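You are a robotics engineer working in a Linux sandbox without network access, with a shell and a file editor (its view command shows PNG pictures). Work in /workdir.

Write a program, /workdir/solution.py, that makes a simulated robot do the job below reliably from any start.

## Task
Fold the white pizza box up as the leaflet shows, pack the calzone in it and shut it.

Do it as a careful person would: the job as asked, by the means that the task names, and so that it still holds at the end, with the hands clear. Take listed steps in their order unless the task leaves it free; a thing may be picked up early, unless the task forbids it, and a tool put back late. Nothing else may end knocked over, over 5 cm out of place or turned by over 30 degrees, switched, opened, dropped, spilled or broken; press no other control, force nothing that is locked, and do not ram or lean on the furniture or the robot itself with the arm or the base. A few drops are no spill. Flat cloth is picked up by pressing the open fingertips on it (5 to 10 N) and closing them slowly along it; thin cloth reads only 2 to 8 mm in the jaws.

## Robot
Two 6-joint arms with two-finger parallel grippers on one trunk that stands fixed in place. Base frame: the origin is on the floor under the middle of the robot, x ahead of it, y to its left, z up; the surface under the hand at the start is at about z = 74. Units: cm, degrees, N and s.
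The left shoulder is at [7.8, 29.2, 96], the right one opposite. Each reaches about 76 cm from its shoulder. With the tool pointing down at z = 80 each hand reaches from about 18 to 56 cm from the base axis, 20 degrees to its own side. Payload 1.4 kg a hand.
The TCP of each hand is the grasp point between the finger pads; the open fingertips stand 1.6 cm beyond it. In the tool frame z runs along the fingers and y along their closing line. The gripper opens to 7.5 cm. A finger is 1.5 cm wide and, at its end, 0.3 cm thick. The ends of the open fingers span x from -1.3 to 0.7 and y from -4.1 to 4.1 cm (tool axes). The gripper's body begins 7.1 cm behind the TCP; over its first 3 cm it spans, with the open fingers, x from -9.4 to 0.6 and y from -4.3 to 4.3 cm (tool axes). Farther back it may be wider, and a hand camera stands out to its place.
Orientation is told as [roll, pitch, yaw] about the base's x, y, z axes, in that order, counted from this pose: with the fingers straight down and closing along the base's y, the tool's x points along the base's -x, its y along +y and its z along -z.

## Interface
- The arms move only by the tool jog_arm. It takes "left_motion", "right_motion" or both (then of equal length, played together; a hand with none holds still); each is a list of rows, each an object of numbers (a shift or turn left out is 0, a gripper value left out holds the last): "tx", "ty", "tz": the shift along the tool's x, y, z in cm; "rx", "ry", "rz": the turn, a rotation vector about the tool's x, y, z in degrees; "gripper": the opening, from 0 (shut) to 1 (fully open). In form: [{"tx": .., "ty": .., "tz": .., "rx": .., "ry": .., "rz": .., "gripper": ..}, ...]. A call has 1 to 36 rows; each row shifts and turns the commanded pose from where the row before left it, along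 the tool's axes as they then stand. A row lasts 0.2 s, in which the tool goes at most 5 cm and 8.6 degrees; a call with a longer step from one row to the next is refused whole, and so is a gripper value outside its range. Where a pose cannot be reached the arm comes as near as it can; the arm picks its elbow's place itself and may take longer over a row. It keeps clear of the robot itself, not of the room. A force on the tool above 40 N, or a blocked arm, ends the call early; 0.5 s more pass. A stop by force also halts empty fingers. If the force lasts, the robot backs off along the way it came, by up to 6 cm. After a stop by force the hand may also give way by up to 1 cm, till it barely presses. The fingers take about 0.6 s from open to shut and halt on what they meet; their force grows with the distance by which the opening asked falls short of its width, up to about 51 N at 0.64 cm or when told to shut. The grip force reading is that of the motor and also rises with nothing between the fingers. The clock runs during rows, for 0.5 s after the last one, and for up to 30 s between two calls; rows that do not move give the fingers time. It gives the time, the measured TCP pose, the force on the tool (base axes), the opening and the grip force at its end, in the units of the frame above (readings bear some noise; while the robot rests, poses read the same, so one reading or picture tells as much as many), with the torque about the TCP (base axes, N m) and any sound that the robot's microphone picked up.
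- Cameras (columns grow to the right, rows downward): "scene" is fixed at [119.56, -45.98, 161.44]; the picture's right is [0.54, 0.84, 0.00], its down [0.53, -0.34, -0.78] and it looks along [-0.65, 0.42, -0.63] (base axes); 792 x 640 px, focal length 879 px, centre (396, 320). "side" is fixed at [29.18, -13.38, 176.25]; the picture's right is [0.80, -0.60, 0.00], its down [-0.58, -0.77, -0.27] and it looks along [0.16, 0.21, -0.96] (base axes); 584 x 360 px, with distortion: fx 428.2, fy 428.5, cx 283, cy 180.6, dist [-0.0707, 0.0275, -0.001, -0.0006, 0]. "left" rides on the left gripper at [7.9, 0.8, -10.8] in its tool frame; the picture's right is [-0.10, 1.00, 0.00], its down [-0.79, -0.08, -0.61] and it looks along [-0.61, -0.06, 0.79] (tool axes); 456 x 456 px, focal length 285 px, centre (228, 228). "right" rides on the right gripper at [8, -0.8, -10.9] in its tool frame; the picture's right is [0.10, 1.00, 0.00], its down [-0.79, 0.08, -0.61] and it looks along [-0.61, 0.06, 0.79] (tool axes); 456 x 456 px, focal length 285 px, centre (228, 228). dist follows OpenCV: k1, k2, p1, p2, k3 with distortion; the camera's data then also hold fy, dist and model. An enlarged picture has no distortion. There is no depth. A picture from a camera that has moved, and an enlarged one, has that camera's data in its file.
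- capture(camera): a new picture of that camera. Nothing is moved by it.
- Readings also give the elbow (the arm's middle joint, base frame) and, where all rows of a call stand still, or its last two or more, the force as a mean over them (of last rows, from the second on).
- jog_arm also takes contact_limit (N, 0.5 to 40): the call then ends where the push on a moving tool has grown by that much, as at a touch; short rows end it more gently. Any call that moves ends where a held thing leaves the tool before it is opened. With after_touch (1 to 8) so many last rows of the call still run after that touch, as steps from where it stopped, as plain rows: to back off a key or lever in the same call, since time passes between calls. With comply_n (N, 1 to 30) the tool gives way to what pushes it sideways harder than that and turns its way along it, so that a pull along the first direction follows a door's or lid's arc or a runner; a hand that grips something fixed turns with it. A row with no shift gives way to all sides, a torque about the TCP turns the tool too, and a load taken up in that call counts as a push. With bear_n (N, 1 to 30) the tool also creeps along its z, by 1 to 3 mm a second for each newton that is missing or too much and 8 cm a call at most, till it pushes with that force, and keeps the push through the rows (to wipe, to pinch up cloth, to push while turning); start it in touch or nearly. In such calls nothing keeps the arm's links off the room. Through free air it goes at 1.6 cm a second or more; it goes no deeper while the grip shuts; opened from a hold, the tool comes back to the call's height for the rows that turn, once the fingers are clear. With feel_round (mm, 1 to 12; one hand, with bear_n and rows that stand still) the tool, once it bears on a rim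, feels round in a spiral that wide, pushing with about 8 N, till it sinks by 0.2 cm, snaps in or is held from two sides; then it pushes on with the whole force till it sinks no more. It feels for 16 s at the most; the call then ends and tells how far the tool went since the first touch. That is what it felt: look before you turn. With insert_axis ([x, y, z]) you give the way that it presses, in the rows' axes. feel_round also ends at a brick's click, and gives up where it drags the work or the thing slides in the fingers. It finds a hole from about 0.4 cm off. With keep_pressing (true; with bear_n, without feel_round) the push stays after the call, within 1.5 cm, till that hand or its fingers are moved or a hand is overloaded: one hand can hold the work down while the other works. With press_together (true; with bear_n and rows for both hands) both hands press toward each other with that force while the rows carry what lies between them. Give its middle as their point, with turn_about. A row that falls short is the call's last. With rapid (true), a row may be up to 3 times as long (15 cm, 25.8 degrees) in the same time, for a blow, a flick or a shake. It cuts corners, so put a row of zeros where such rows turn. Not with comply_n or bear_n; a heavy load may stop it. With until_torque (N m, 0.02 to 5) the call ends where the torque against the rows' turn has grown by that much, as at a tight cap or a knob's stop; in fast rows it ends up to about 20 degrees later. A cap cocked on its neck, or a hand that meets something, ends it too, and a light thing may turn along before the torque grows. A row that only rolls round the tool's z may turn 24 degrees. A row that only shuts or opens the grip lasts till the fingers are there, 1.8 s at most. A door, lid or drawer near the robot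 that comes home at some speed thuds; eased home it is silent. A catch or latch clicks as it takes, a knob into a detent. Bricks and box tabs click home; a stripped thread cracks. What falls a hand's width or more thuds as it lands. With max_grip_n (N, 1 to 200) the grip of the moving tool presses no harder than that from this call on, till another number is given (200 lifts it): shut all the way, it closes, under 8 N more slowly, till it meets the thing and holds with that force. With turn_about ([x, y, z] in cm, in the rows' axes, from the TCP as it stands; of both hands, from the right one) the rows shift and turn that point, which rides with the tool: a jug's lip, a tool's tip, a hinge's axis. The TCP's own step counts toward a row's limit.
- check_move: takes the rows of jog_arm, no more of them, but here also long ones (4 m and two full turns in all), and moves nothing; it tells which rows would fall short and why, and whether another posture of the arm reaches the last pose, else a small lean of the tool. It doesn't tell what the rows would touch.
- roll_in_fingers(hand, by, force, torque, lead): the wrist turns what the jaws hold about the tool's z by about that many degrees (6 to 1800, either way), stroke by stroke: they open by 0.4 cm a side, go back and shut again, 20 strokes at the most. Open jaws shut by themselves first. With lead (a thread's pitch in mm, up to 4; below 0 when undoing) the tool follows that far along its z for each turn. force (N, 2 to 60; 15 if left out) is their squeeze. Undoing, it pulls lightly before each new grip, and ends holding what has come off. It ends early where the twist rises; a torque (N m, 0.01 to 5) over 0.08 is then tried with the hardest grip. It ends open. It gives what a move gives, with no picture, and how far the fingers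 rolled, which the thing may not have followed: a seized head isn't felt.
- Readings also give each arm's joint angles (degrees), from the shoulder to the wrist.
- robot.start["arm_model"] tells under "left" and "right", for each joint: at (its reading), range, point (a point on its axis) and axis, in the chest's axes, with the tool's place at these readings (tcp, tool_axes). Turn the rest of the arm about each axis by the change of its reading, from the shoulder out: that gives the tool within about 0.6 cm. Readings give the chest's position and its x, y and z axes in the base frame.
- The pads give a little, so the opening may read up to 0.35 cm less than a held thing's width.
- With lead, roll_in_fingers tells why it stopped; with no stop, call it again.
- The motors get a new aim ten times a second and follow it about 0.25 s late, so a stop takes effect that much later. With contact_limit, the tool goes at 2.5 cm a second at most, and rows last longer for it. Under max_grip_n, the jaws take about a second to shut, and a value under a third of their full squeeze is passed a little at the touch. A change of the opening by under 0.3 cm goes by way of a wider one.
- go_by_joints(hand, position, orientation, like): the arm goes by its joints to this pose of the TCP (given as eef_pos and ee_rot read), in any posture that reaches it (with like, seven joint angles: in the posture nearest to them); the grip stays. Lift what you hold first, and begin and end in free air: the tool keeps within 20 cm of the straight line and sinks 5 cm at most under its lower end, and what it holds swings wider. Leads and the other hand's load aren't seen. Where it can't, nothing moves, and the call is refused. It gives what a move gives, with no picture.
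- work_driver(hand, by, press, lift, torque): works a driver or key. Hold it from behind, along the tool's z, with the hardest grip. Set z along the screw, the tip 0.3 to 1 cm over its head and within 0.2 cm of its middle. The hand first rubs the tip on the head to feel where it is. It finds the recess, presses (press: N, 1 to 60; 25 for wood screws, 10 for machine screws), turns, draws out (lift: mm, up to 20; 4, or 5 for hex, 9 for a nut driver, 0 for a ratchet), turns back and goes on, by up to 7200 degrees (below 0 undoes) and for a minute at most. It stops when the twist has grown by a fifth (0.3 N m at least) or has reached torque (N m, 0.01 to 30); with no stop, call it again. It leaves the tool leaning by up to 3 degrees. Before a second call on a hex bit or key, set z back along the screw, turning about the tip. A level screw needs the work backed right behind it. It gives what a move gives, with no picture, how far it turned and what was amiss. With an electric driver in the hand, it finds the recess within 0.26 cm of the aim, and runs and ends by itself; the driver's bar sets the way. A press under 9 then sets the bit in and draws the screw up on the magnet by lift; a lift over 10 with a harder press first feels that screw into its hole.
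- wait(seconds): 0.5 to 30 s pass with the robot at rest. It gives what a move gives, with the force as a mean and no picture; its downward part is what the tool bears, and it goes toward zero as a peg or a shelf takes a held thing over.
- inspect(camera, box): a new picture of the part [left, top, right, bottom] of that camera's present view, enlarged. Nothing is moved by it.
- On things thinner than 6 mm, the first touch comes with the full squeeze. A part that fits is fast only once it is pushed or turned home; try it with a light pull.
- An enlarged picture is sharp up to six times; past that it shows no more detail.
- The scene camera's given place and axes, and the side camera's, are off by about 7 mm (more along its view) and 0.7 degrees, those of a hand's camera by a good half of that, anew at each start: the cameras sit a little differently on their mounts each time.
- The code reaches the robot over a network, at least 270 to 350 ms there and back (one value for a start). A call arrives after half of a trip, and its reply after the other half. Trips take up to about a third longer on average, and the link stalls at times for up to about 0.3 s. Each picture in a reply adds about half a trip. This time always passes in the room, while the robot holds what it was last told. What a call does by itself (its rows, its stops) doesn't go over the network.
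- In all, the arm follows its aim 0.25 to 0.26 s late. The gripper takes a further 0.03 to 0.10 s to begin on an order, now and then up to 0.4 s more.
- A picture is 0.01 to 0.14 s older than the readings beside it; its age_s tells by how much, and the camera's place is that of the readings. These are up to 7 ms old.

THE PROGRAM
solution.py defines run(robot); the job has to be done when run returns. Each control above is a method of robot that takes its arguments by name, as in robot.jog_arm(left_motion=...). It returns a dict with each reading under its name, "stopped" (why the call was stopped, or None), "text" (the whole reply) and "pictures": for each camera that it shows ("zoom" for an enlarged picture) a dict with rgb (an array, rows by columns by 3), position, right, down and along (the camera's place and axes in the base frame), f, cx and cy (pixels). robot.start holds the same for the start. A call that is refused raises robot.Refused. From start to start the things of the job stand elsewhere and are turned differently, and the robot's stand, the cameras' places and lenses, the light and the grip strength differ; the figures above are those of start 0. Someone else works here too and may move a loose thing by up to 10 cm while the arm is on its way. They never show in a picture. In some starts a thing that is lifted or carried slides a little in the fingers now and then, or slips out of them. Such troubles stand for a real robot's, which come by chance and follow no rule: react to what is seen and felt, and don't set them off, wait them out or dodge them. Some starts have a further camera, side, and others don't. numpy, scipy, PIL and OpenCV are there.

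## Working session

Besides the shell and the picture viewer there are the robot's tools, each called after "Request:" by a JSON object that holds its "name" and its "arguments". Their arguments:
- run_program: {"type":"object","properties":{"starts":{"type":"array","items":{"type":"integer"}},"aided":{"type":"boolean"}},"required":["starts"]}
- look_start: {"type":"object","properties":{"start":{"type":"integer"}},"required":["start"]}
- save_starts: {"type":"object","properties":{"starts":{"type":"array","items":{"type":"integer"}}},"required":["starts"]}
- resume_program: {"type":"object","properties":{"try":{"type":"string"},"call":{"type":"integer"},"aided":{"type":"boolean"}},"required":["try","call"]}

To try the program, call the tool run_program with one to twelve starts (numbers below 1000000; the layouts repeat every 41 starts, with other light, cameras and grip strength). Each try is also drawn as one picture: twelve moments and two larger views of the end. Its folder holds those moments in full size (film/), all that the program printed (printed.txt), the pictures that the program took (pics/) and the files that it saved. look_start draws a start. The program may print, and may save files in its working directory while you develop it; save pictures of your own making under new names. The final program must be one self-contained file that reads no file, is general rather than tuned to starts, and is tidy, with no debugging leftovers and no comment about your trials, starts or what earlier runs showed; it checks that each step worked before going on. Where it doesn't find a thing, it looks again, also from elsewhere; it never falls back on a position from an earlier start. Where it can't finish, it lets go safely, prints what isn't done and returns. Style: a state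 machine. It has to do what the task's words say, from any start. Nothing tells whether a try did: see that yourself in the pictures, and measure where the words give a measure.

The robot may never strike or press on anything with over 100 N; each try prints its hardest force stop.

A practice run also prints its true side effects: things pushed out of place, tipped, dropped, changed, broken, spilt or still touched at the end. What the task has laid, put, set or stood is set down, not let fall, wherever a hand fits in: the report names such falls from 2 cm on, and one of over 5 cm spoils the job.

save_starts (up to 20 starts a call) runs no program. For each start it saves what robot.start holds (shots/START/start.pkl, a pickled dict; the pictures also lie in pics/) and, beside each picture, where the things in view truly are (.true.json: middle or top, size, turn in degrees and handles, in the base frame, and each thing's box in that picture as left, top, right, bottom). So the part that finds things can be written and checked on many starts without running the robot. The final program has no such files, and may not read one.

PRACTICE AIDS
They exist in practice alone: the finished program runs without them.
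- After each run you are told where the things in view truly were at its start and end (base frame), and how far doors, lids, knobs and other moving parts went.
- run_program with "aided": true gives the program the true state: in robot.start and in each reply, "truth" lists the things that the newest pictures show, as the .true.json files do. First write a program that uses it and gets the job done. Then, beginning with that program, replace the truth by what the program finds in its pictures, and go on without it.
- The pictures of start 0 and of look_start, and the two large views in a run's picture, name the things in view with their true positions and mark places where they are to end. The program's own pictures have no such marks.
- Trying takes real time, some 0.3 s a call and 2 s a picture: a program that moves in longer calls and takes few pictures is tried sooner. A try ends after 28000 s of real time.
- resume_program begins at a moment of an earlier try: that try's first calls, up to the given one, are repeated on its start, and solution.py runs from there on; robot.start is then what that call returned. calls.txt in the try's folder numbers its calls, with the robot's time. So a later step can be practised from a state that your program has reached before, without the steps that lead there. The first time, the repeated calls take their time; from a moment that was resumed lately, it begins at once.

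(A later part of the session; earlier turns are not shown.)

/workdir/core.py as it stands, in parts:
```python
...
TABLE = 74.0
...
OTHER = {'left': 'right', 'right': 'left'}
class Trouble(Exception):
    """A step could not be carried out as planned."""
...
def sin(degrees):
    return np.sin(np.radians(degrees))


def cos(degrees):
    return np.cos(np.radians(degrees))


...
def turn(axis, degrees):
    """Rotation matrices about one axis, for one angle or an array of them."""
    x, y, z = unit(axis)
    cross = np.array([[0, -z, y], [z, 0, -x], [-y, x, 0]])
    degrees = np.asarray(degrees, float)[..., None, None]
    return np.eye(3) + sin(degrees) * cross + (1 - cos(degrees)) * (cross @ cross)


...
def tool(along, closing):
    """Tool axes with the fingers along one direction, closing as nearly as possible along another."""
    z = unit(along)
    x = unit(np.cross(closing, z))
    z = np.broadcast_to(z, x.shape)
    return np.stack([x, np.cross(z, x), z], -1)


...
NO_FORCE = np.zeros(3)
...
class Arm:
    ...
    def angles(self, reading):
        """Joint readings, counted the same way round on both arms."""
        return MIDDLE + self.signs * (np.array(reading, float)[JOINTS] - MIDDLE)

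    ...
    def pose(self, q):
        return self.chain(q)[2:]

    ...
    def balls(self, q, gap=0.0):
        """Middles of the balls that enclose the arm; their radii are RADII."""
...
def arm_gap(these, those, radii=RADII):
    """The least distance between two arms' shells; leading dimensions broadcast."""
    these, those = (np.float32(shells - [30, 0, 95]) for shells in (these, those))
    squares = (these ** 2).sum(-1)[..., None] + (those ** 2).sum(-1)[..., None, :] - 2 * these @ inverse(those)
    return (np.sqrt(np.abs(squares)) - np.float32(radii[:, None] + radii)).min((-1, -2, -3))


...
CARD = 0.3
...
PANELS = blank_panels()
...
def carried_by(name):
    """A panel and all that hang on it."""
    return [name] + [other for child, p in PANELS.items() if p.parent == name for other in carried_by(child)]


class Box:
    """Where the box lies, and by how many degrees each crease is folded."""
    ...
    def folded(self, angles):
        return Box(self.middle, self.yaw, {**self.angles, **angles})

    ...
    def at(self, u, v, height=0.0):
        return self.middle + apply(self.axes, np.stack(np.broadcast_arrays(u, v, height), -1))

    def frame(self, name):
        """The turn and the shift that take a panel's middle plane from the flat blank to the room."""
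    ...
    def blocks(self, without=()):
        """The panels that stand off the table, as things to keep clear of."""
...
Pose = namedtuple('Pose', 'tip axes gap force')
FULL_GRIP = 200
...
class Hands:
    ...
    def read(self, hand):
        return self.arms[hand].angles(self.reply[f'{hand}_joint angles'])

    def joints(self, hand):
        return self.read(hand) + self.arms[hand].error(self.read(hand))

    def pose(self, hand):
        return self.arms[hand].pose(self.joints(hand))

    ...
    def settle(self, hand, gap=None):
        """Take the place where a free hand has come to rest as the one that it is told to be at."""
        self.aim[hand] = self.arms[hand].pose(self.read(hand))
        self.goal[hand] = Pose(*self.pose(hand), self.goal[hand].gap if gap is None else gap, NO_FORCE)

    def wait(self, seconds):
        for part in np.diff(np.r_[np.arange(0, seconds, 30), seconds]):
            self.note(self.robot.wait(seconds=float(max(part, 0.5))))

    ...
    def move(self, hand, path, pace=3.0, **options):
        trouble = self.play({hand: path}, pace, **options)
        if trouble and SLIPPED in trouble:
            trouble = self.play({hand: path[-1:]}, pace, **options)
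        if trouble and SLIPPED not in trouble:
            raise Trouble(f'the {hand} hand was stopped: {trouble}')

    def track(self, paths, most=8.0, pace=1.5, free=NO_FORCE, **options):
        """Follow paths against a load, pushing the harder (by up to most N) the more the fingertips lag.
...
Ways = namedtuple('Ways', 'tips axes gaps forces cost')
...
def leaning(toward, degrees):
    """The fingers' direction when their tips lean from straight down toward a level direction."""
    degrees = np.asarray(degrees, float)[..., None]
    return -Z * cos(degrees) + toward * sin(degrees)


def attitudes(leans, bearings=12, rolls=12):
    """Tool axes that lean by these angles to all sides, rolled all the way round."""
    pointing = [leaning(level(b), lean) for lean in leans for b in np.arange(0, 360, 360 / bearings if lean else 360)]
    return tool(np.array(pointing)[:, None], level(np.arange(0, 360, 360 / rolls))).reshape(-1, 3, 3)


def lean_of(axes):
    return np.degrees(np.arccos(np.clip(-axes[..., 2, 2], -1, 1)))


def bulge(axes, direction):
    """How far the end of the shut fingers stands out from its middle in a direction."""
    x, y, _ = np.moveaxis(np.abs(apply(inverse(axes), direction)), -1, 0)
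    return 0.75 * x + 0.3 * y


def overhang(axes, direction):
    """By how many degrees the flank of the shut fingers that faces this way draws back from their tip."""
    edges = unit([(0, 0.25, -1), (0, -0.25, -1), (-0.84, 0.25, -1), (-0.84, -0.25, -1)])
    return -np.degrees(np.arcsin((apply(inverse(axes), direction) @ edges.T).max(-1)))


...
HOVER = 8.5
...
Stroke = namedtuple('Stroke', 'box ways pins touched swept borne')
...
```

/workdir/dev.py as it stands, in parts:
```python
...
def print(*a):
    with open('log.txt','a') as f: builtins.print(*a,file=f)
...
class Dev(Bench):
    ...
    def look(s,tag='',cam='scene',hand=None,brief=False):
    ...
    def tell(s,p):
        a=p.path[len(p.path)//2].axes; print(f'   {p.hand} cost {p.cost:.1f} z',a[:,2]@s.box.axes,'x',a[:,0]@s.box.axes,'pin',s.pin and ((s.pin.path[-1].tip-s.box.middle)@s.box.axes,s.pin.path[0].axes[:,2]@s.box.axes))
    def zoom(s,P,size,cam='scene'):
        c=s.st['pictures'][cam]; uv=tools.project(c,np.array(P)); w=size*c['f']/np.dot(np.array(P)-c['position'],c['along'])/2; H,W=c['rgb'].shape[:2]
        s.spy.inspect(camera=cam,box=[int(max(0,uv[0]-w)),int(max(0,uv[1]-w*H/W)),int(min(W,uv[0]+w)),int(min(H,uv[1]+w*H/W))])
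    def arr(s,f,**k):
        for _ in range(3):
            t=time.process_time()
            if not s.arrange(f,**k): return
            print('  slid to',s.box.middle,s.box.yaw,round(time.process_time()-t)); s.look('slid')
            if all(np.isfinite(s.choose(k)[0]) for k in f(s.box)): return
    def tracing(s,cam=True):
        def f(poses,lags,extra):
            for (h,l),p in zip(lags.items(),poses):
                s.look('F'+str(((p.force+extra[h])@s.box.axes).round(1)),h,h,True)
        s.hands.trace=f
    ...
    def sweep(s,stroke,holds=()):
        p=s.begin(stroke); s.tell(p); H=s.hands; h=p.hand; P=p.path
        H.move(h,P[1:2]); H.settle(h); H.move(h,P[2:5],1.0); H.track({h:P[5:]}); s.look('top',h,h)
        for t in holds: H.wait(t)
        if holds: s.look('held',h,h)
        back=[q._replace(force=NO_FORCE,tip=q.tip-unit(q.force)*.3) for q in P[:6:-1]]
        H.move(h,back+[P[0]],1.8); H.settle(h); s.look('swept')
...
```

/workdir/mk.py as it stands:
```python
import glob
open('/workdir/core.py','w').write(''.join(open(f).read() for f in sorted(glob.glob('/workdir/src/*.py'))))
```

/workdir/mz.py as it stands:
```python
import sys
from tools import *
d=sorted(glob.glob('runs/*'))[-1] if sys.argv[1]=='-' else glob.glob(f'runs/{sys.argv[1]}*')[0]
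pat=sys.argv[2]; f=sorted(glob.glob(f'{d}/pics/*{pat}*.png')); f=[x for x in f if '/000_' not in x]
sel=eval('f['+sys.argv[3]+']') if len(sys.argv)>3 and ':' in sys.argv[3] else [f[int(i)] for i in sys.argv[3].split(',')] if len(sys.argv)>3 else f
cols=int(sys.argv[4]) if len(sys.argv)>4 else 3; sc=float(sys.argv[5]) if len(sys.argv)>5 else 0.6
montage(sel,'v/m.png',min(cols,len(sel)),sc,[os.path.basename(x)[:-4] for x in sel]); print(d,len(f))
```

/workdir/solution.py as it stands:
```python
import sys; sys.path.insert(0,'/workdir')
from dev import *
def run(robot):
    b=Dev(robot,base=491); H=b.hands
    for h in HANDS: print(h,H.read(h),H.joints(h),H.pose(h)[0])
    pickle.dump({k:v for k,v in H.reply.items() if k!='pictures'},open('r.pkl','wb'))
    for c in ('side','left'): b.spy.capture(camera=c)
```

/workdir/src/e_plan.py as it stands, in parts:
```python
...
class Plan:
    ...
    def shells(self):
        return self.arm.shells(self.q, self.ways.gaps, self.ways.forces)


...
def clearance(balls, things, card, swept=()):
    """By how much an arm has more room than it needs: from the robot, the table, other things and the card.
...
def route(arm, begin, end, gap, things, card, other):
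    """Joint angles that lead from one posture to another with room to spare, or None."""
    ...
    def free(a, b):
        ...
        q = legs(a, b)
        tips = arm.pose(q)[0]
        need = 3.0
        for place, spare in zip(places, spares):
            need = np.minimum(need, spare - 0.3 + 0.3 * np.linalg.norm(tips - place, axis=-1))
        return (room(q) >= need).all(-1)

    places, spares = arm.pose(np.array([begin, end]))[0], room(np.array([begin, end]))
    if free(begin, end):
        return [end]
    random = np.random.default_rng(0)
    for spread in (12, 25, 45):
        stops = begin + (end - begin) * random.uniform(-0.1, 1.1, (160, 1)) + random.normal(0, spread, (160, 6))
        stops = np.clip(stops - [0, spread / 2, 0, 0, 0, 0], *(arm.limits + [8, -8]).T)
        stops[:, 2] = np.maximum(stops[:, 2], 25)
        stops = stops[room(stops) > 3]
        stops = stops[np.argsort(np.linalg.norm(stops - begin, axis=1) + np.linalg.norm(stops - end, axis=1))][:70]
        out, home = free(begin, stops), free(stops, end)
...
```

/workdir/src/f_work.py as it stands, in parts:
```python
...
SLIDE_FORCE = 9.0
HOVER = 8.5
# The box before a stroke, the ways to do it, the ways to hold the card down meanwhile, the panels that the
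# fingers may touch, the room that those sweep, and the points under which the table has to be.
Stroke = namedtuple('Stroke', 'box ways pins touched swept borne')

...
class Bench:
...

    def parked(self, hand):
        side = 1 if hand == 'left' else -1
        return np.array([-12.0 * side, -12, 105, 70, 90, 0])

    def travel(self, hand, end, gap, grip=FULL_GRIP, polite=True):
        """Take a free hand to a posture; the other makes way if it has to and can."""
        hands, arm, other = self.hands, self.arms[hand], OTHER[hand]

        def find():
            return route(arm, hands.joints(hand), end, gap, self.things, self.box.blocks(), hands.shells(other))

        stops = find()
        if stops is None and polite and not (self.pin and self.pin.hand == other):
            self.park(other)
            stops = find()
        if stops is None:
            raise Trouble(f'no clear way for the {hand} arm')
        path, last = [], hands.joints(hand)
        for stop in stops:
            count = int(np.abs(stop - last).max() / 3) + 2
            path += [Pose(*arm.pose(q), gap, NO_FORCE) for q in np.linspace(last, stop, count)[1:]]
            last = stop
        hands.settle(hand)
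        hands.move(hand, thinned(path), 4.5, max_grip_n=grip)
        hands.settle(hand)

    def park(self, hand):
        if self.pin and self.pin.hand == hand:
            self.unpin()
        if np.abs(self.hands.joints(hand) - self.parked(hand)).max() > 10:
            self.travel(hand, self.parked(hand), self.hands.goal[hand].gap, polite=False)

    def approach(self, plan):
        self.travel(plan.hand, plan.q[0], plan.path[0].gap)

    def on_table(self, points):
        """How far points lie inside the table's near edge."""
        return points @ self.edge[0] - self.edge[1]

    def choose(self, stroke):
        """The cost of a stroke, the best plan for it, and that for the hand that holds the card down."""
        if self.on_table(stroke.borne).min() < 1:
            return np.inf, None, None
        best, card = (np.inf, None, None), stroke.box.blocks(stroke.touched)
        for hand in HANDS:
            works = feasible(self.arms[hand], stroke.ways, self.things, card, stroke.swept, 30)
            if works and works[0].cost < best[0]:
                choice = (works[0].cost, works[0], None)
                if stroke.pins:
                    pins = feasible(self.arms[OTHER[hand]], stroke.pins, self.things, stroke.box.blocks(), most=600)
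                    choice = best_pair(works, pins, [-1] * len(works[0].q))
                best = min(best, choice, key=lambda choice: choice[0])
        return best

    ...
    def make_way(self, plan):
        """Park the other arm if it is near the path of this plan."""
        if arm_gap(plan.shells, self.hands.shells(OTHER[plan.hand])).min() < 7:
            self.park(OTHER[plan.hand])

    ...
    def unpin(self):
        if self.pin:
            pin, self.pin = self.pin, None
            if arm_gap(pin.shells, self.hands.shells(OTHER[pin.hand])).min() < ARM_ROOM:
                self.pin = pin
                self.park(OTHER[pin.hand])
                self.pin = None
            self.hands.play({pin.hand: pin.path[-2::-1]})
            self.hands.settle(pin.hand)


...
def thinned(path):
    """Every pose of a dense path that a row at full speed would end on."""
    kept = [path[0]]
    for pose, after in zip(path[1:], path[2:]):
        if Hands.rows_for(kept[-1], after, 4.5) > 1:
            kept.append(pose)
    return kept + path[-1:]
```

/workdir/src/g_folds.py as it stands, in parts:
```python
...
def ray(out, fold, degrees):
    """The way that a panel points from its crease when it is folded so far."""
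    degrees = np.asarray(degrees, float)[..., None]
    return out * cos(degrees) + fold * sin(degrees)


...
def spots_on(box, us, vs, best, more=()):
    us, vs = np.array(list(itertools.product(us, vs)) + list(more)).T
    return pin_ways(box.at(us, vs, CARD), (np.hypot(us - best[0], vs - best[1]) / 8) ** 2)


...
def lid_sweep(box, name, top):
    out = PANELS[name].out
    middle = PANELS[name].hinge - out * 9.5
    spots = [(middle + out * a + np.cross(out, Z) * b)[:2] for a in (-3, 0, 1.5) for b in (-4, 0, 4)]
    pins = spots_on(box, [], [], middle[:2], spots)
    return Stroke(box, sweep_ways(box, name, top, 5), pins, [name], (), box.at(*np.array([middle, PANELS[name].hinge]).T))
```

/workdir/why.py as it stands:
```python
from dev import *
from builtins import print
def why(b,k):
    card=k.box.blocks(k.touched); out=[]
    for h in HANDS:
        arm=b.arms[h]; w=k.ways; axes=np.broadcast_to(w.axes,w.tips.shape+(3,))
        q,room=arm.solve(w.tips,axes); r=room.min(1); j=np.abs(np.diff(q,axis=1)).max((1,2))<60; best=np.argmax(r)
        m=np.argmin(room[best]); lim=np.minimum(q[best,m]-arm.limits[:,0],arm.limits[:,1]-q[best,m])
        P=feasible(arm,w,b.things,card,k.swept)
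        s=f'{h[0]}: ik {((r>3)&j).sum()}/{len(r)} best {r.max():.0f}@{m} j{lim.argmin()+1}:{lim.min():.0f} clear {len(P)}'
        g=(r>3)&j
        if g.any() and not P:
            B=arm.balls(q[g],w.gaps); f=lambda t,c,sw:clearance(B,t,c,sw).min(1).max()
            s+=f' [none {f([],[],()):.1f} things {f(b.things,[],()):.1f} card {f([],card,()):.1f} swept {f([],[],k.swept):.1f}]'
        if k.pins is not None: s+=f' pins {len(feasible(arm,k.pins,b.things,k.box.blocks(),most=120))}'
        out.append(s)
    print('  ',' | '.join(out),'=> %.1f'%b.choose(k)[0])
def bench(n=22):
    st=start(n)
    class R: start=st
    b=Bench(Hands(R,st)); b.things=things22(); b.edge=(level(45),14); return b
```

View /workdir/v/m.png

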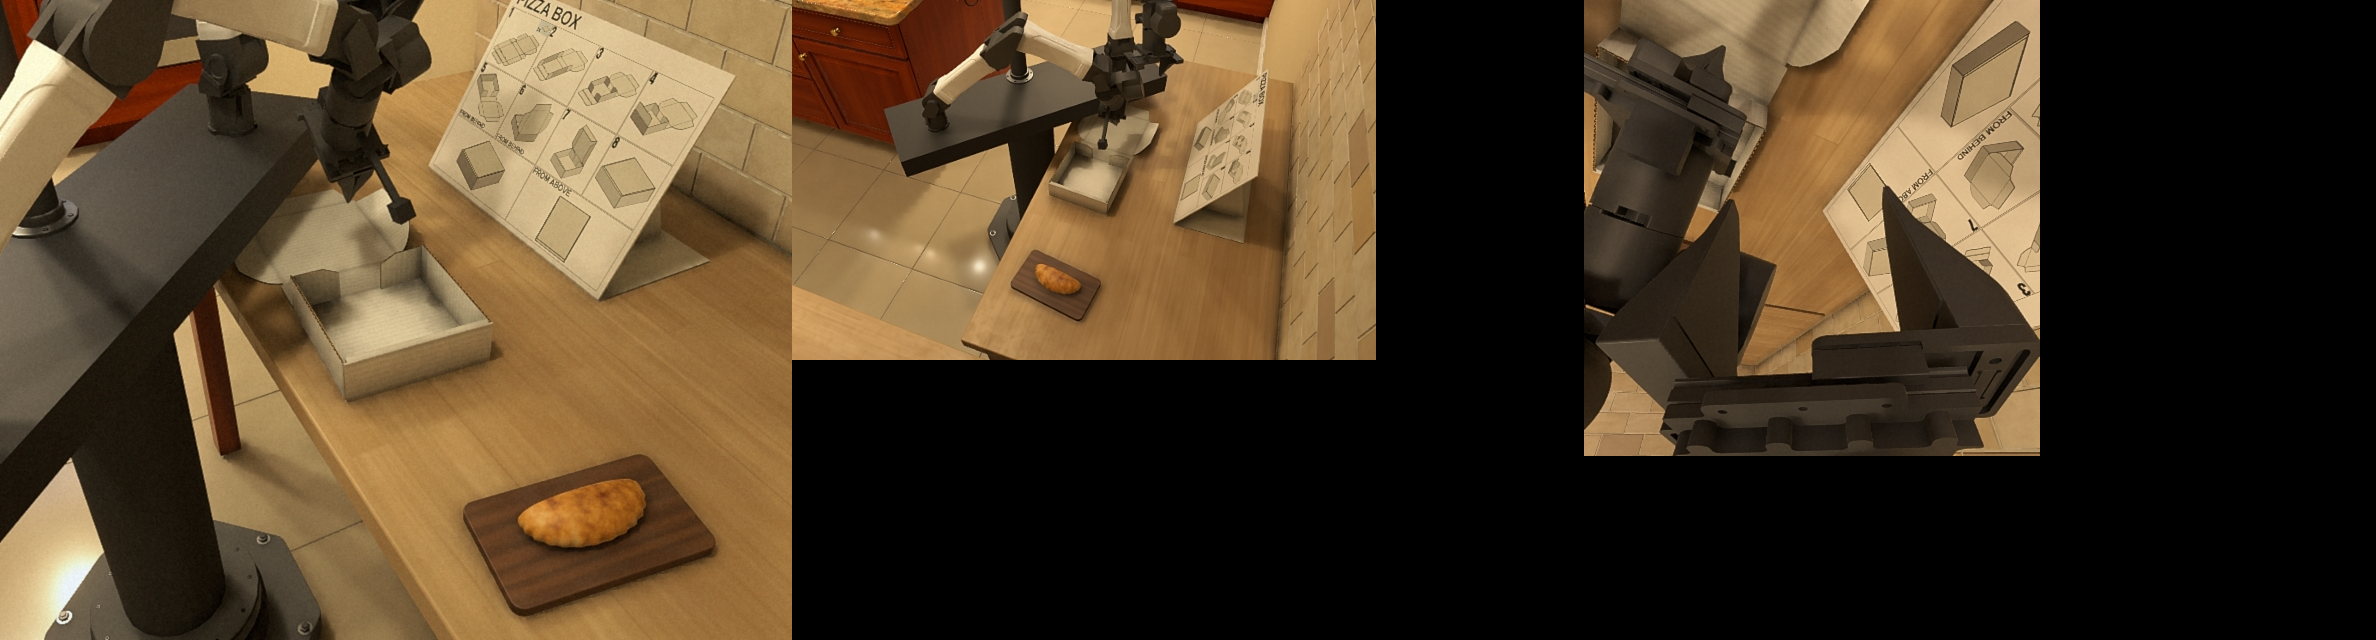

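```bash
cd /workdir && python3 - <<'E'
import re
s=open('src/f_work.py').read()
a=s.index("    def parked(self, hand):"); b=s.index("    def approach(self, plan):")
s=s[:a]+'''    def travel(self, hand, end, gap, grip=FULL_GRIP, polite=True):
        """Take a free hand to a posture; the other makes way if it has to and can."""
        hands, arm, other = self.hands, self.arms[hand], OTHER[hand]

        def find():
            return route(arm, hands.joints(hand), end, gap, self.things, self.box.blocks(), hands.shells(other))

        stops = find()
        if stops is None and polite and not (self.pin and self.pin.hand == other):
            self.park(other, arm.shells(np.linspace(hands.joints(hand), end, 6), gap))
            stops = find()
        if stops is None:
            raise Trouble(f'no clear way for the {hand} arm')
        path, last = [], hands.joints(hand)
        for stop in stops:
            count = int(np.abs(stop - last).max() / 3) + 2
            path += [Pose(*arm.pose(q), gap, NO_FORCE) for q in np.linspace(last, stop, count)[1:]]
            last = stop
        hands.settle(hand)
        hands.move(hand, thinned(path), 4.5, max_grip_n=grip)
        hands.settle(hand)

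    def park(self, hand, shells):
        """Draw an arm up and back, well clear of these shells of the other."""
        if self.pin and self.pin.hand == hand:
            self.unpin()
        arm, gap = self.arms[hand], self.hands.goal[hand].gap
        places = PARKING * [1 if hand == 'left' else -1, 1, 1, 1, 1, 1]
        room = np.minimum(arm_gap(arm.shells(places, gap)[:, None], shells).min(1) - 6,
                          clearance(arm.balls(places, gap), self.things, self.box.blocks()))
        place = places[np.argmax(np.minimum(room, 3) - np.abs(places[:, 0]) / 60)]
        if np.abs(self.hands.joints(hand) - place).max() > 8:
            self.travel(hand, place, gap, polite=False)

'''+s[b:]
s=s.replace("HOVER = 8.5\n","HOVER = 8.5\nPARKING = np.array([(swing, -22, 100, 70, 90, 0) for swing in (0, 20, 40, 60, 80)], float)\n")
s=s.replace("self.park(OTHER[plan.hand])","self.park(OTHER[plan.hand], plan.shells)").replace("self.park(OTHER[pin.hand])","self.park(OTHER[pin.hand], pin.shells)")
open('src/f_work.py','w').write(s)
s=open('src/e_plan.py').read()
s=s.replace("""    if free(begin, end):
        return [end]""","""    if spares[1] < -1:
        return None
    if free(begin, end):
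        return [end]""")
open('src/e_plan.py','w').write(s)
E
python3 mk.py; cat > o.py <<'E'
from why import *
b=bench(); a=b.arms['left']; print(a.limits,a.bend,a.shoulder,a.upper,a.fore,a.neck,a.hand)
for q in PARKING: print(a.pose(q)[0],a.pose(q)[1][:,2],a.balls(q).max(0),clearance(a.balls(q),b.things,[]))
E
python3 o.py; cp runs/060_start22/solution.py solution.py
```

```text
[[-173.  148.]
 [ -88.  118.]
 [   2.  175.]
 [ -88.   88.]
 [   2.  178.]
 [-118.  118.]] -13.75902158304261 [ 2.   -0.   95.98] 26.399890151286584 25.221342153025386 7.402883015976642 [ 4.4  -0.   18.23]
[ 30.68  30.01 107.35] [ 0.53  0.   -0.85] [ 31.33  33.01 131.42] 7.006285245390075
[ 29.19  38.45 107.35] [ 0.5   0.18 -0.85] [ 30.83  41.49 131.42] 7.0062852453901066
[ 24.91  45.87 107.35] [ 0.41  0.34 -0.85] [ 27.33  48.59 131.42] 7.006285245390512
[ 18.34  51.38 107.35] [ 0.26  0.46 -0.85] [ 21.26  53.44 131.42] 7.006285245392114
[ 10.29  54.32 107.35] [ 0.09  0.52 -0.85] [ 13.36  55.47 131.42] 7.00628524539562
```

Request:
{"name": "resume_program", "arguments": {"try": "058_start22", "call": 488, "aided": true}}

```text
start 22: the program ran to its end; ended at 1328 s after 123 calls; force stops 0; side effects: none; picture: runs/062_start22/film.png
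truly, at the start (base frame, cm): white pizza box middle [38.5, 2.6, 74.1], turned 48.0 degrees; calzone middle [62.6, -18.0, 76.7], turned -144.0 degrees; white pizza box inside top [38.4, 2.7, 74.3], turned 48.0 degrees; white pizza box back wall middle [29.8, 10.5, 74.1], turned to -0.0 degrees (shut 90.0, open 0.0); white pizza box right back ear middle [37.4, 18.9, 74.1], turned to 0.0 degrees (shut 90.0, open 0.0); white pizza box lid middle [21.4, 18.1, 74.1], turned to 0.0 degrees (shut 90.0, open 0.0); white pizza box right lid wing middle [28.1, 26.0, 74.1], turned to 0.0 degrees (shut 90.0, open 0.0); white pizza box left back ear middle [22.2, 2.1, 74.1], turned to 0.0 degrees (shut 90.0, open 0.0); white pizza box right side middle [46.1, 11.0, 74.1], turned to 0.0 degrees (shut 90.0, open 0.0); white pizza box left lid wing middle [14.2, 10.7, 74.1], turned to 0.0 degrees (shut 90.0, open 0.0); white pizza box left side middle [30.9, -5.8, 74.1], turned to 0.0 degrees (shut 90.0, open 0.0); white pizza box left front ear middle [39.6, -13.7, 74.1], turned to -0.0 degrees (shut 90.0, open 0.0); white pizza box lid flap middle [13.4, 25.4, 74.1], turned to 0.0 degrees (shut 90.0, open 0.0); white pizza box front wall middle [47.3, -5.4, 74.1], turned to -0.0 degrees (shut 90.0, open 0.0); white pizza box right front ear middle [54.8, 3.1, 74.1], turned to -0.0 degrees (shut 90.0, open 0.0); white pizza box wall top middle [49.5, -7.4, 74.1], turned to -0.0 degrees (shut 90.0, open 0.0)
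truly, at the end (base frame, cm): white pizza box middle [51.4, 3.7, 74.2], turned 40.0 degrees; calzone middle [62.6, -18.0, 76.7], turned -144.0 degrees; white pizza box inside top [51.3, 3.9, 74.3], turned 40.0 degrees; white pizza box right lid wing middle [43.5, 27.7, 76.0], turned to 61.4 degrees (shut 90.0, open 0.0); white pizza box left lid wing middle [30.2, 16.7, 76.2], turned to 95.3 degrees (shut 90.0, open 0.0); white pizza box lid middle [36.6, 21.5, 74.1], turned to 0.1 degrees (shut 90.0, open 0.0); white pizza box lid flap middle [31.4, 27.8, 76.3], turned to 101.0 degrees (shut 90.0, open 0.0); white pizza box back wall middle [43.8, 12.8, 74.2], turned to -0.1 degrees (shut 90.0, open 0.0); white pizza box left back ear middle [41.4, 6.8, 76.9], turned to 90.9 degrees (shut 90.0, open 0.0); white pizza box right back ear middle [50.4, 14.0, 76.9], turned to 94.8 degrees (shut 90.0, open 0.0); pizza box leaflet middle [52.0, 40.0, 87.3], turned -45.0 degrees; white pizza box left side middle [44.7, -1.8, 76.8], turned to 88.9 degrees (shut 90.0, open 0.0); white pizza box right side middle [58.1, 9.3, 76.8], turned to 89.0 degrees (shut 90.0, open 0.0); white pizza box left front ear middle [52.6, -6.7, 76.9], turned to 89.6 degrees (shut 90.0, open 0.0); white pizza box wall top middle [57.1, -3.1, 79.5], turned to 78.7 degrees (shut 90.0, open 0.0); white pizza box inner wall middle [56.8, -2.8, 77.0], turned to 100.3 degrees (shut 90.0, open 0.0)
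truly, parts that move: white pizza box back wall turns from 90 (shut) to 0 (open) degrees: -0 at the start, -0.3 to -0 on the way, -0.1 at the end; white pizza box right back ear turns from 90 (shut) to 0 (open) degrees: 0 at the start, 0 to 95.3 on the way, 94.8 at the end; white pizza box lid turns from 90 (shut) to 0 (open) degrees: 0 at the start, 0 to 0.2 on the way, 0.1 at the end; white pizza box right lid wing turns from 90 (shut) to 0 (open) degrees: 0 at the start, 0 to 147.3 on the way, 61.4 at the end; white pizza box left back ear turns from 90 (shut) to 0 (open) degrees: 0 at the start, 0 to 91.4 on the way, 90.9 at the end; white pizza box right side turns from 90 (shut) to 0 (open) degrees: 0 at the start, 0 to 89 on the way, 89 at the end; white pizza box left lid wing turns from 90 (shut) to 0 (open) degrees: 0 at the start, 0 to 158.9 on the way, 95.3 at the end; white pizza box left side turns from 90 (shut) to 0 (open) degrees: 0 at the start, 0 to 89 on the way, 88.9 at the end
```

```bash
cd /workdir && ./lg
```

```text
/workdir/runs/062_start22
#489 t1014   box(36.7,4.8,40.4,0)  rlw=33
   left cost 1.0 z [-0.17 -0.2  -0.97] x [-0.97  0.18  0.13] pin (array([ 0.2 , 20.5 ,  0.81]), array([-0.05,  0.64, -0.77]))
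#512 t1051 top l tip(5.6 24.2 2.1) goal(5.4 24.4 1.9) F(3 1 5) g0.0 box(36.6,4.8,40.4,0)  rlw=147
#514 t1067 held l tip(5.5 24.2 2.1) goal(5.4 24.4 1.9) F(3 -0 3) g0.0 box(36.6,4.8,40.4,0)  rlw=147
#516 t1071 swept  box(36.6,4.8,40.4,0)  rlw=88
  slid to [39.6 -1.2 74. ] 24.364536573097354 6
#522 t1095 slid  box(39.4,-1.0,24.5,0)  rlw=88
#527 t1110 rolled l tip(1.3 31.1 1.1) goal(0.1 32.1 3.0) F(-0 3 14) g2.7 box(39.3,-1.0,24.5,0) fw=90 wt=79 iw=100 lf=3 ls=89 lbe=91 rs=89 rlw=45
#529 t1115 pinched lid flap  box(39.3,-1.0,24.5,0) fw=90 wt=79 iw=100 lf=3 ls=89 lbe=91 rs=89 rlw=61
#534 t1130 rolled l tip(-2.7 33.0 1.8) goal(-3.0 32.8 3.1) F(3 2 14) g4.08 box(39.7,-1.6,24.6,0) fw=90 wt=79 iw=100 lf=50 ls=89 lbe=91 rs=89 rlw=61
#536 t1135 pinched lid flap  box(39.8,-1.8,24.8,0) fw=90 wt=79 iw=100 lf=26 ls=89 lbe=91 rs=89 rlw=61
   left cost 0.5 z [-0.11 -0.24 -0.97] x [-0.4  -0.88  0.26] pin (array([-0.  , 19.29,  0.52]), array([ 0.14,  0.31, -0.94]))
#556 t1163 top l tip(2.9 29.1 0.9) goal(3.0 28.6 1.1) F(-2 2 5) g0.0 box(39.8,-1.8,24.8,0) fw=90 wt=79 iw=100 lf=168 ls=89 lbe=91 rs=89 rlw=61
#558 t1179 held l tip(2.8 29.1 0.9) goal(2.9 28.7 1.1) F(-0 3 5) g0.0 box(39.8,-1.8,24.5,0) fw=90 wt=79 iw=100 lf=168 ls=89 lbe=91 rs=89 rlw=61
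#560 t1183 swept  box(39.8,-1.8,24.5,0) fw=90 wt=79 iw=100 lf=101 ls=89 lbe=91 rs=89 rlw=61
  slid to [51.8  4.2 74. ] 40.469798612454156 16
#566 t1219 slid  box(51.3,3.8,40.6,0) fw=90 wt=79 iw=100 lf=101 ls=89 lbe=91 rs=89 rlw=61
#572 t1245 rolled l tip(-7.1 24.6 1.4) goal(-8.1 24.5 2.8) F(-4 2 12) g3.89 box(51.1,3.7,41.2,0) fw=90 wt=79 iw=100 lf=101 ls=89 llw=9 lbe=91 rs=89 rlw=61
#574 t1250 pinched left lid wing  box(51.1,3.7,41.2,0) fw=90 wt=79 iw=100 lf=101 ls=89 llw=9 lbe=91 rs=89 rlw=61
#579 t1265 rolled l tip(-9.5 24.5 1.7) goal(-9.2 24.5 3.0) F(-5 2 10) g4.02 box(51.3,3.6,40.1,0) fw=90 wt=79 iw=100 lf=101 ls=89 llw=55 lbe=91 rs=89 rlw=61
#581 t1270 pinched left lid wing  box(51.4,3.7,39.7,0) fw=90 wt=79 iw=100 lf=101 ls=89 llw=26 lbe=91 rs=89 rlw=61
   right cost 1.5 z [ 0.45  0.54 -0.71] x [-0.13 -0.75 -0.65] pin (array([ 4.3, 24.5,  0.3]), array([ 0.,  0., -1.]))
#604 t1303 top r tip(-5.6 21.6 1.7) goal(-5.2 21.5 2.2) F(-0 3 2) g0.0 box(51.4,3.7,39.9,0) fw=90 wt=79 iw=100 lf=101 ls=89 llw=159 lbe=91 rs=89 rlw=61
#606 t1320 held r tip(-5.6 21.5 1.7) goal(-5.2 21.5 2.2) F(-3 3 4) g0.0 box(51.4,3.7,39.7,0) fw=90 wt=79 iw=100 lf=101 ls=89 llw=159 lbe=91 rs=89 rlw=61
#608 t1324 swept  box(51.4,3.7,39.7,0) fw=90 wt=79 iw=100 lf=101 ls=89 llw=95 lbe=91 rs=89 rlw=61
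#610 t1327 WINGS  box(51.4,3.7,39.7,0) fw=90 wt=79 iw=100 lf=101 ls=89 llw=95 lbe=91 rs=89 rlw=61
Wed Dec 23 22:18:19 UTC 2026
```

```bash
cd /workdir && python3 mz.py - zoom : 1 1 && ls runs/062_start22/pics | tail -3
```

```text
runs/062_start22 1
675_scene.png
676_zoom.json
676_zoom.png
```

View /workdir/v/m.png

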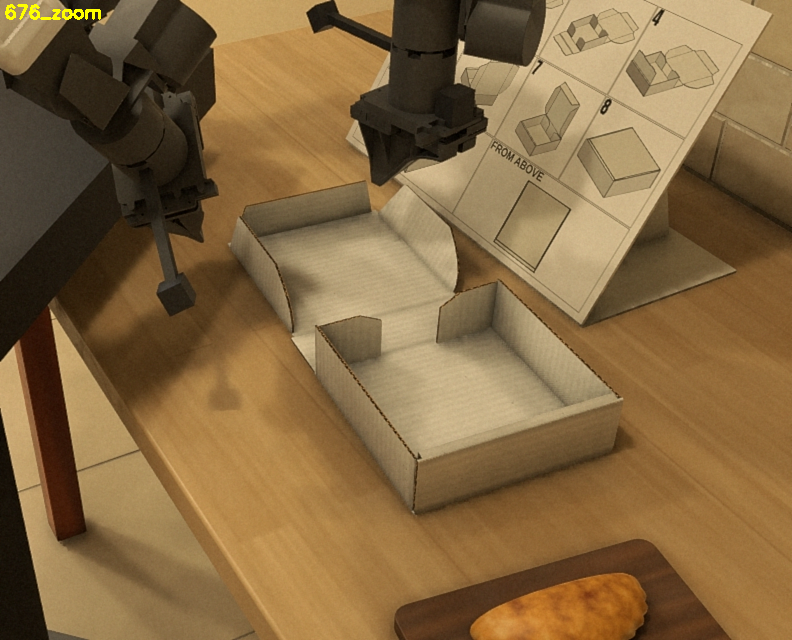

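```bash
cd /workdir && cat >> src/g_folds.py <<'E'


def lid_stages(box, slopes):
    """The box with its lid at these slopes: the back wall rises first, then the lid's own crease gives."""
    wall, lid = box.angles['back wall'], box.angles['lid']
    return [box.folded({'back wall': min(slope - lid, 90), 'lid': max(lid, slope - 90)})
            for slope in np.maximum(slopes, wall + lid)]


def slope_of(box):
    return box.angles['back wall'] + box.angles['lid']


def lift_ways(box, top=52):
    """The jaws take the standing flap and lift the lid by it."""
    stages = lid_stages(box, np.r_[0, 0, 0, np.linspace(0, top, 7)[1:], top, top - 20, top - 20])
    frames = [stage.frame('lid flap') for stage in stages]
    hinge, out = PANELS['lid flap'].hinge, PANELS['lid flap'].out
    reach = np.r_[HOVER + 2, 1.9, [1.9] * 8, 3.5, 9.0]
    choices = list(itertools.product((0, -2.5, 2.5), range(-40, 41, 10), (1, -1)))
    tips = [[shift + axes @ (hinge + out * far + X * place) for (axes, shift), far in zip(frames, reach)]
            for place, _, _ in choices]
    axes = [np.array([axes for axes, _ in frames]) @ tool(X * sin(tilt) - out * cos(tilt), Z * flip)
            for _, tilt, flip in choices]
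    return Ways(np.array(tips), np.array(axes), np.r_[3, 3, [0] * 7, 5, 5, 5], np.zeros((len(stages), 3)),
                np.array([(place / 5) ** 2 + (tilt / 35) ** 2 for place, tilt, _ in choices]))


def push_ways(box, top, places=(0, -3, 3)):
    """Shut fingers come from behind the lid and push it on, with their flank on its edge and then with their tip."""
    begin = slope_of(box)
    slopes = np.r_[[begin] * 3, np.arange(begin, top - 5, 10), top]
    edges = np.array([shift + axes @ [0, 31.79, -CARD / 2] for axes, shift in
                      (stage.frame('lid') for stage in lid_stages(box, slopes))])
    axes = attitudes((15, 25, 35, 45, 55))
    wedge = overhang(axes, -box.v)
    axes, wedge = axes[wedge > max(75 - 1.4 * begin, 5)], wedge[wedge > max(75 - 1.4 * begin, 5)]
    flank = np.maximum(slopes, 90 - wedge[:, None])
    facing = ray(box.v, Z, flank + 90)
    tips = edges - ray(box.v, Z, flank) * 2.8 - facing * bulge(axes[:, None], facing)[..., None]
    tips[:, :3] -= facing[:, :3] * np.array([3.5, 3.5, 1.5])[:, None] - ray(box.v, Z, flank[:, :3]) * np.array([4, 0, 0])[:, None]
    forces = ray(box.v, Z, slopes + 90) * 1.5 * (np.arange(len(slopes)) > 3)[:, None]
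    tips = tips + (box.u * np.array(places)[:, None])[:, None, None]
    cost = ((wedge - 30) / 25) ** 2 + (lean_of(axes) / 45) ** 2 + (np.array(places)[:, None] / 4) ** 2
    return Ways(tips.reshape(-1, len(forces), 3), np.tile(axes, (len(places), 1, 1))[:, None], np.zeros(len(forces)),
                forces, cost.ravel())


def brace_ways(box):
    """The open fingertips stand against the outside of the front wall."""
    choices = list(itertools.product((15, 25, 35, 45), (-20, -10, 0, 10, 20), (1, -1)))
    axes = np.array([turn(box.v, tilt) @ tool(leaning(box.v, lean), box.u * flip) for lean, tilt, flip in choices])
    axes, cost = np.array([(a, (tilt / 15) ** 2 + ((lean - 30) / 25) ** 2) for a, (lean, tilt, _) in zip(axes, choices)
                           if overhang(a, box.v) > 3], object).T
    axes = np.stack(axes)
    tips = box.at(0, -9.3, 3.4) - box.v * bulge(axes, box.v)[:, None]
    tips = tips[:, None] + np.array([Z * 7 - box.v * 2.5, -box.v * 2.5, -box.v * 0.5, -box.v * 0.2])
    return Ways(tips, axes[:, None], np.full(4, 4.0), np.zeros((4, 3)), cost.astype(float))


def lift(box):
    stages = lid_stages(box, [30, 52])
    swept = [block for stage in stages for block in stage.blocks(['lid flap'])]
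    return Stroke(box, lift_ways(box), spots_on(box, [-4, 0, 4], [-4, 0, 4], (0, 3)), ['lid flap'], (),
                  box.at(np.array([-5, 5]), 0))


def upright(box):
    return Stroke(box, push_ways(box, 105), spots_on(box, [-4, 0, 4], [-4, -1, 2], (0, -1)), carried_by('lid'), (),
                  box.at(np.array([-5, 5]), 0))


def shut(box):
    return Stroke(box, push_ways(box, 180), brace_ways(box), carried_by('lid'), (), box.at(np.array([-5, 5]), 0))
E
python3 mk.py; cat > o.py <<'E'
from why import *
b=bench()
A={'front wall':90,'wall top':79,'inner wall':100,'left side':89,'right side':89,'left front ear':90,'right front ear':90,'left back ear':91,'right back ear':95,'lid flap':101,'left lid wing':95,'right lid wing':90}
for pose in [((51.4,3.7),39.7),((45,0),40),((45,0),10),((40,-5),20),((42,8),0),((48,-3),60)]:
    box=Box(*pose,A); b.box=box; print(pose)
    why(b,lift(box)); why(b,upright(box.folded({'back wall':28}))); why(b,shut(box.folded({'back wall':54,'lid':8})))
E
time python3 o.py
```

```text
((51.4, 3.7), 39.7)
   l: ik 0/54 best -20@8 j4:-20 clear 0 pins 98 | r: ik 3/54 best 17@0 j3:67 clear 0 [none 0.5 things 0.5 card 0.5 swept 0.5] pins 59 => inf
   l: ik 5/42 best 21@11 j6:21 clear 3 pins 83 | r: ik 0/42 best -147@0 j4:-19 clear 0 pins 56 => 2.6
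   l: ik 115/399 best 31@15 j5:61 clear 40 pins 0 | r: ik 3/399 best 21@0 j5:52 clear 3 pins 0 => inf
((45, 0), 40)
   l: ik 0/54 best -22@8 j4:-22 clear 0 pins 120 | r: ik 8/54 best 28@0 j5:75 clear 0 [none -2.9 things -2.9 card -2.9 swept -2.9] pins 120 => inf
   l: ik 3/42 best 14@11 j6:14 clear 0 [none 0.1 things 0.1 card 0.1 swept 0.1] pins 120 | r: ik 0/42 best -112@0 j4:-24 clear 0 pins 120 => inf
   l: ik 120/402 best 31@1 j3:31 clear 40 pins 0 | r: ik 8/402 best 29@0 j5:47 clear 7 pins 1 => 4.1
((45, 0), 10)
   l: ik 3/54 best 19@8 j5:19 clear 3 pins 120 | r: ik 0/54 best -19@1 j6:-3 clear 0 pins 120 => 2.6
   l: ik 18/42 best 33@1 j5:33 clear 0 [none 6.6 things -3.0 card 6.6 swept 6.6] pins 120 | r: ik 0/42 best -322@0 j4:-33 clear 0 pins 120 => inf
   l: ik 117/402 best 38@0 j5:38 clear 40 pins 0 | r: ik 0/402 best -66@0 j3:12 clear 0 pins 20 => 0.9
((40, -5), 20)
   l: ik 0/54 best -11@8 j4:-11 clear 0 pins 120 | r: ik 7/54 best 21@1 j5:63 clear 0 [none -0.9 things -0.9 card -0.9 swept -0.9] pins 120 => inf
   l: ik 8/42 best 29@3 j3:29 clear 4 pins 120 | r: ik 0/42 best -202@0 j4:-37 clear 0 pins 120 => 2.8
   l: ik 115/402 best 34@1 j3:34 clear 40 pins 0 | r: ik 1/402 best 5@0 j4:22 clear 0 [none -0.5 things -0.5 card -0.5 swept -0.5] pins 19 => 1.0
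((42, 8), 0)
   l: ik 11/54 best 24@8 j5:24 clear 0 [none 8.9 things -1.4 card 5.7 swept 8.9] pins 120 | r: ik 0/54 best -128@1 j6:9 clear 0 pins 108 => inf
   l: ik 7/36 best 28@11 j6:28 clear 0 [none 5.1 things -5.5 card 5.1 swept 5.1] pins 120 | r: ik 0/36 best -472@0 j4:-32 clear 0 pins 120 => inf
   l: ik 90/450 best 42@4 j3:42 clear 40 pins 0 | r: ik 0/450 best -210@0 j4:-15 clear 0 pins 13 => 1.7
((48, -3), 60)
   l: ik 0/54 best -34@8 j4:-34 clear 0 pins 105 | r: ik 9/54 best 26@8 j5:26 clear 0 [none -2.4 things -2.4 card -2.4 swept -2.4] pins 120 => inf
   l: ik 0/36 best -3@11 j6:-3 clear 0 pins 91 | r: ik 3/36 best 22@0 j5:34 clear 0 [none -6.3 things -6.3 card -6.3 swept -6.3] pins 120 => inf
   l: ik 164/450 best 27@15 j6:41 clear 40 pins 0 | r: ik 71/450 best 42@0 j5:52 clear 40 pins 0 => inf
real	0m4.604s
user	0m4.277s
sys	0m0.277s
```

```bash
cd /workdir && python3 - <<'E'
s=open('src/g_folds.py').read()
a=s.index("def lift_ways("); b=s.index("def push_ways(")
s=s[:a]+'''def hoist_ways(box, top=98, places=(0, -3, 3)):
    """A fingertip presses on the root of the standing flap, along the lid, and takes the lid up by friction."""
    begin = slope_of(box)
    slopes = np.r_[[begin] * 5, np.arange(begin + 5, top - 4, 9), top, top]
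    roots = np.array([shift + axes @ [0, 32.5, -CARD / 2] for axes, shift in
                      (stage.frame('lid flap') for stage in lid_stages(box, slopes))])
    facing = -ray(box.v, Z, slopes + box.angles['lid flap'] - 90)
    axes = attitudes((15, 25, 35, 45))
    wedge = overhang(axes[:, None], facing).min(1)
    axes, wedge = axes[wedge > 0], wedge[wedge > 0]
    backs = np.r_[2.2, 2.2, 1.5, [0] * (len(slopes) - 4), 4]
    tips = roots - facing * (backs + bulge(axes[:, None], facing))[..., None]
    tips[..., 2] = np.maximum(tips[..., 2], TABLE + 0.2 + bulge(axes, -Z)[:, None])
    tips[:, :2] += Z * np.array([HOVER, 2.5])[:, None]
    forces = (ray(box.v, Z, slopes + 90) * 1.5 * (slopes > begin)[:, None] - ray(box.v, Z, slopes) * 7)
    forces *= np.r_[0, 0, 0, 0.3, [1] * (len(slopes) - 5), 0][:, None]
    tips = tips + (box.u * np.array(places)[:, None])[:, None, None]
    cost = (np.minimum(wedge - 15, 0) / 15) ** 2 + (lean_of(axes) / 45) ** 2 + (np.array(places)[:, None] / 5) ** 2
    return Ways(tips.reshape(-1, len(forces), 3), np.tile(axes, (len(places), 1, 1))[:, None], np.zeros(len(forces)),
                forces, cost.ravel())


'''+s[b:]
a=s.index("def brace_ways("); b=s.index("def shut(")
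s=s[:a]+'''def brace_ways(box):
    """Shut fingertips stand against the outside of the front wall."""
    axes = attitudes((15, 25, 35, 45, 55))
    wedge = overhang(axes, box.v)
    axes, wedge = axes[wedge > 2], wedge[wedge > 2]
    tips = box.at(0, -9.3, 3.6) - box.v * bulge(axes, box.v)[:, None]
    tips = tips[:, None] + np.array([Z * 7 - box.v * 2.5, -box.v * 2.5, -box.v * 0.5, -box.v * 0.2])
    return Ways(tips, axes[:, None], np.zeros(4), np.zeros((4, 3)), ((wedge - 20) / 25) ** 2 + (lean_of(axes) / 45) ** 2)


def hoist(box):
    return Stroke(box, hoist_ways(box), spots_on(box, [-4, 0, 4], [-4, -1, 2], (0, -1)), carried_by('lid'), (),
                  box.at(np.array([-5, 5]), 0))


'''+s[b:]
s=s.replace("brace_ways(box), carried_by('lid'), (), box","brace_ways(box), carried_by('lid'), (), box")
open('src/g_folds.py','w').write(s)
s=open('src/f_work.py').read()
s=s.replace("self.things, stroke.box.blocks(), most=600)","self.things, stroke.box.blocks(stroke.held), most=600)")
s=s.replace("'box ways pins touched swept borne')","'box ways pins touched swept borne held', defaults=[()])")
open('src/f_work.py','w').write(s)
s=open('src/g_folds.py').read()
s=s.replace("brace_ways(box), carried_by('lid'), (), box.at(np.array([-5, 5]), 0))","brace_ways(box), carried_by('lid'), (), box.at(np.array([-5, 5]), 0),\n                  carried_by('front wall'))")
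open('src/g_folds.py','w').write(s)
E
python3 mk.py; sed -i 's/why(b,lift(box)); why(b,upright(box.folded({.back wall.:28})));/why(b,hoist(box));/' o.py; python3 o.py
```

```text
((51.4, 3.7), 39.7)
   l: ik 110/495 best 26@3 j3:26 clear 40 pins 89 | r: ik 1/495 best 5@0 j3:44 clear 0 [none -5.3 things -5.3 card -5.3 swept -5.3] pins 56 => 1.4
   l: ik 115/399 best 31@15 j5:61 clear 40 pins 0 | r: ik 3/399 best 21@0 j5:52 clear 3 pins 5 => 2.0
((45, 0), 40)
   l: ik 87/492 best 23@16 j6:27 clear 14 pins 120 | r: ik 13/492 best 18@0 j5:54 clear 0 [none -5.3 things -5.3 card -5.3 swept -5.3] pins 120 => 1.0
   l: ik 120/402 best 31@1 j3:31 clear 40 pins 0 | r: ik 8/402 best 29@0 j5:47 clear 7 pins 23 => 1.5
((45, 0), 10)
   l: ik 129/492 best 34@16 j4:56 clear 40 pins 120 | r: ik 0/492 best -103@0 j6:11 clear 0 pins 120 => 0.9
   l: ik 117/402 best 38@0 j5:38 clear 40 pins 0 | r: ik 0/402 best -66@0 j3:12 clear 0 pins 62 => 1.0
((40, -5), 20)
   l: ik 124/492 best 32@5 j3:32 clear 40 pins 120 | r: ik 0/492 best -34@0 j4:7 clear 0 pins 120 => 0.1
   l: ik 115/402 best 34@1 j3:34 clear 40 pins 0 | r: ik 1/402 best 5@0 j4:22 clear 0 [none -0.5 things -0.5 card -0.5 swept -0.5] pins 70 => 1.3
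((42, 8), 0)
   l: ik 146/480 best 41@16 j3:57 clear 0 [none 8.1 things -2.1 card 8.1 swept 8.1] pins 120 | r: ik 0/480 best -244@0 j3:12 clear 0 pins 120 => inf
   l: ik 90/450 best 42@4 j3:42 clear 40 pins 11 | r: ik 0/450 best -210@0 j4:-15 clear 0 pins 65 => 1.3
((48, -3), 60)
   l: ik 88/480 best 20@16 j4:41 clear 0 [none -1.8 things -1.8 card -1.8 swept -1.8] pins 100 | r: ik 99/480 best 36@0 j5:48 clear 0 [none -4.5 things -4.5 card -4.5 swept -4.5] pins 120 => inf
   l: ik 164/450 best 27@15 j6:41 clear 40 pins 0 | r: ik 71/450 best 42@0 j5:52 clear 40 pins 0 => inf
```

```bash
cd /workdir && python3 - <<'E'
s=open('src/f_work.py').read()
s=s.replace("stroke.box.blocks(stroke.held), most=600)","stroke.near or stroke.box.blocks(), most=600)")
s=s.replace("swept borne held'","swept borne near'")
open('src/f_work.py','w').write(s)
s=open('src/g_folds.py').read()
s=s.replace("""0),
                  carried_by('front wall'))""","""0),
                  [block for stage in lid_stages(box, [135, 155, 170]) for block in stage.blocks(carried_by('front wall'))])""")
s=s.replace("""(0, -1)), carried_by('lid'), (),
                  box.at(np.array([-5, 5]), 0))""","""(0, -1)), carried_by('lid'), (),
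                  box.at(np.array([-5, 5]), 0), lid_stages(box, [105])[0].blocks())""")
open('src/g_folds.py','w').write(s)
E
python3 mk.py; python3 o.py | head -6; cat > solution.py <<'E'
import sys; sys.path.insert(0,'/workdir')
from dev import *
def run(robot):
    b=Dev(robot,base=610); H=b.hands
    try:
        name='right lid wing'
        b.arr(lambda box:[lid_sweep(box,name,158)])
        b.sweep(lid_sweep(b.box,name,158),(10,))
        b.arr(lambda box:[hoist(box)])
        p=b.begin(hoist(b.box)); b.tell(p); h=p.hand; P=p.path; b.look('at start')
        H.move(h,P[1:2]); H.settle(h); H.move(h,P[2:5],1.0)
        for q in P[5:-1]:
            H.move(h,[q],1.5); b.look('',h,h,True)
        b.zoom(b.box.at(0,8,10),60); H.wait(5)
        H.move(h,[P[-1],P[-1]._replace(tip=P[-1].tip+Z*3)]); H.settle(h); b.look('hoisted'); b.unpin(); b.look('free'); b.zoom(b.box.at(0,8,10),60)
        b.arr(lambda box:[shut(box)])
        p=b.begin(shut(b.box)); b.tell(p); h=p.hand; P=p.path; b.look('at start')
        H.move(h,P[1:2]); H.settle(h); H.move(h,P[2:4],1.0); b.tracing()
        H.track({h:P[4:]},6); b.zoom(b.box.at(0,0,5),40)
        H.move(h,[P[-1]._replace(force=-Z*10)]*3); b.look('pressed',h,h); H.wait(5)
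        H.move(h,[P[-1]._replace(force=NO_FORCE,tip=P[-1].tip+Z*z) for z in (1,3,9)],1); H.settle(h); b.look('let go'); b.unpin(); H.wait(10); b.look('end'); b.zoom(b.box.at(0,0,5),40)
    except Trouble as e: print('TROUBLE',e)
E
```

```text
((51.4, 3.7), 39.7)
   l: ik 110/495 best 26@3 j3:26 clear 40 pins 89 | r: ik 1/495 best 5@0 j3:44 clear 0 [none -5.3 things -5.3 card -5.3 swept -5.3] pins 56 => 1.8
   l: ik 115/399 best 31@15 j5:61 clear 40 pins 0 | r: ik 3/399 best 21@0 j5:52 clear 3 pins 5 => 2.0
((45, 0), 40)
   l: ik 87/492 best 23@16 j6:27 clear 14 pins 120 | r: ik 13/492 best 18@0 j5:54 clear 0 [none -5.3 things -5.3 card -5.3 swept -5.3] pins 120 => 1.9
   l: ik 120/402 best 31@1 j3:31 clear 40 pins 0 | r: ik 8/402 best 29@0 j5:47 clear 7 pins 23 => 1.5
```

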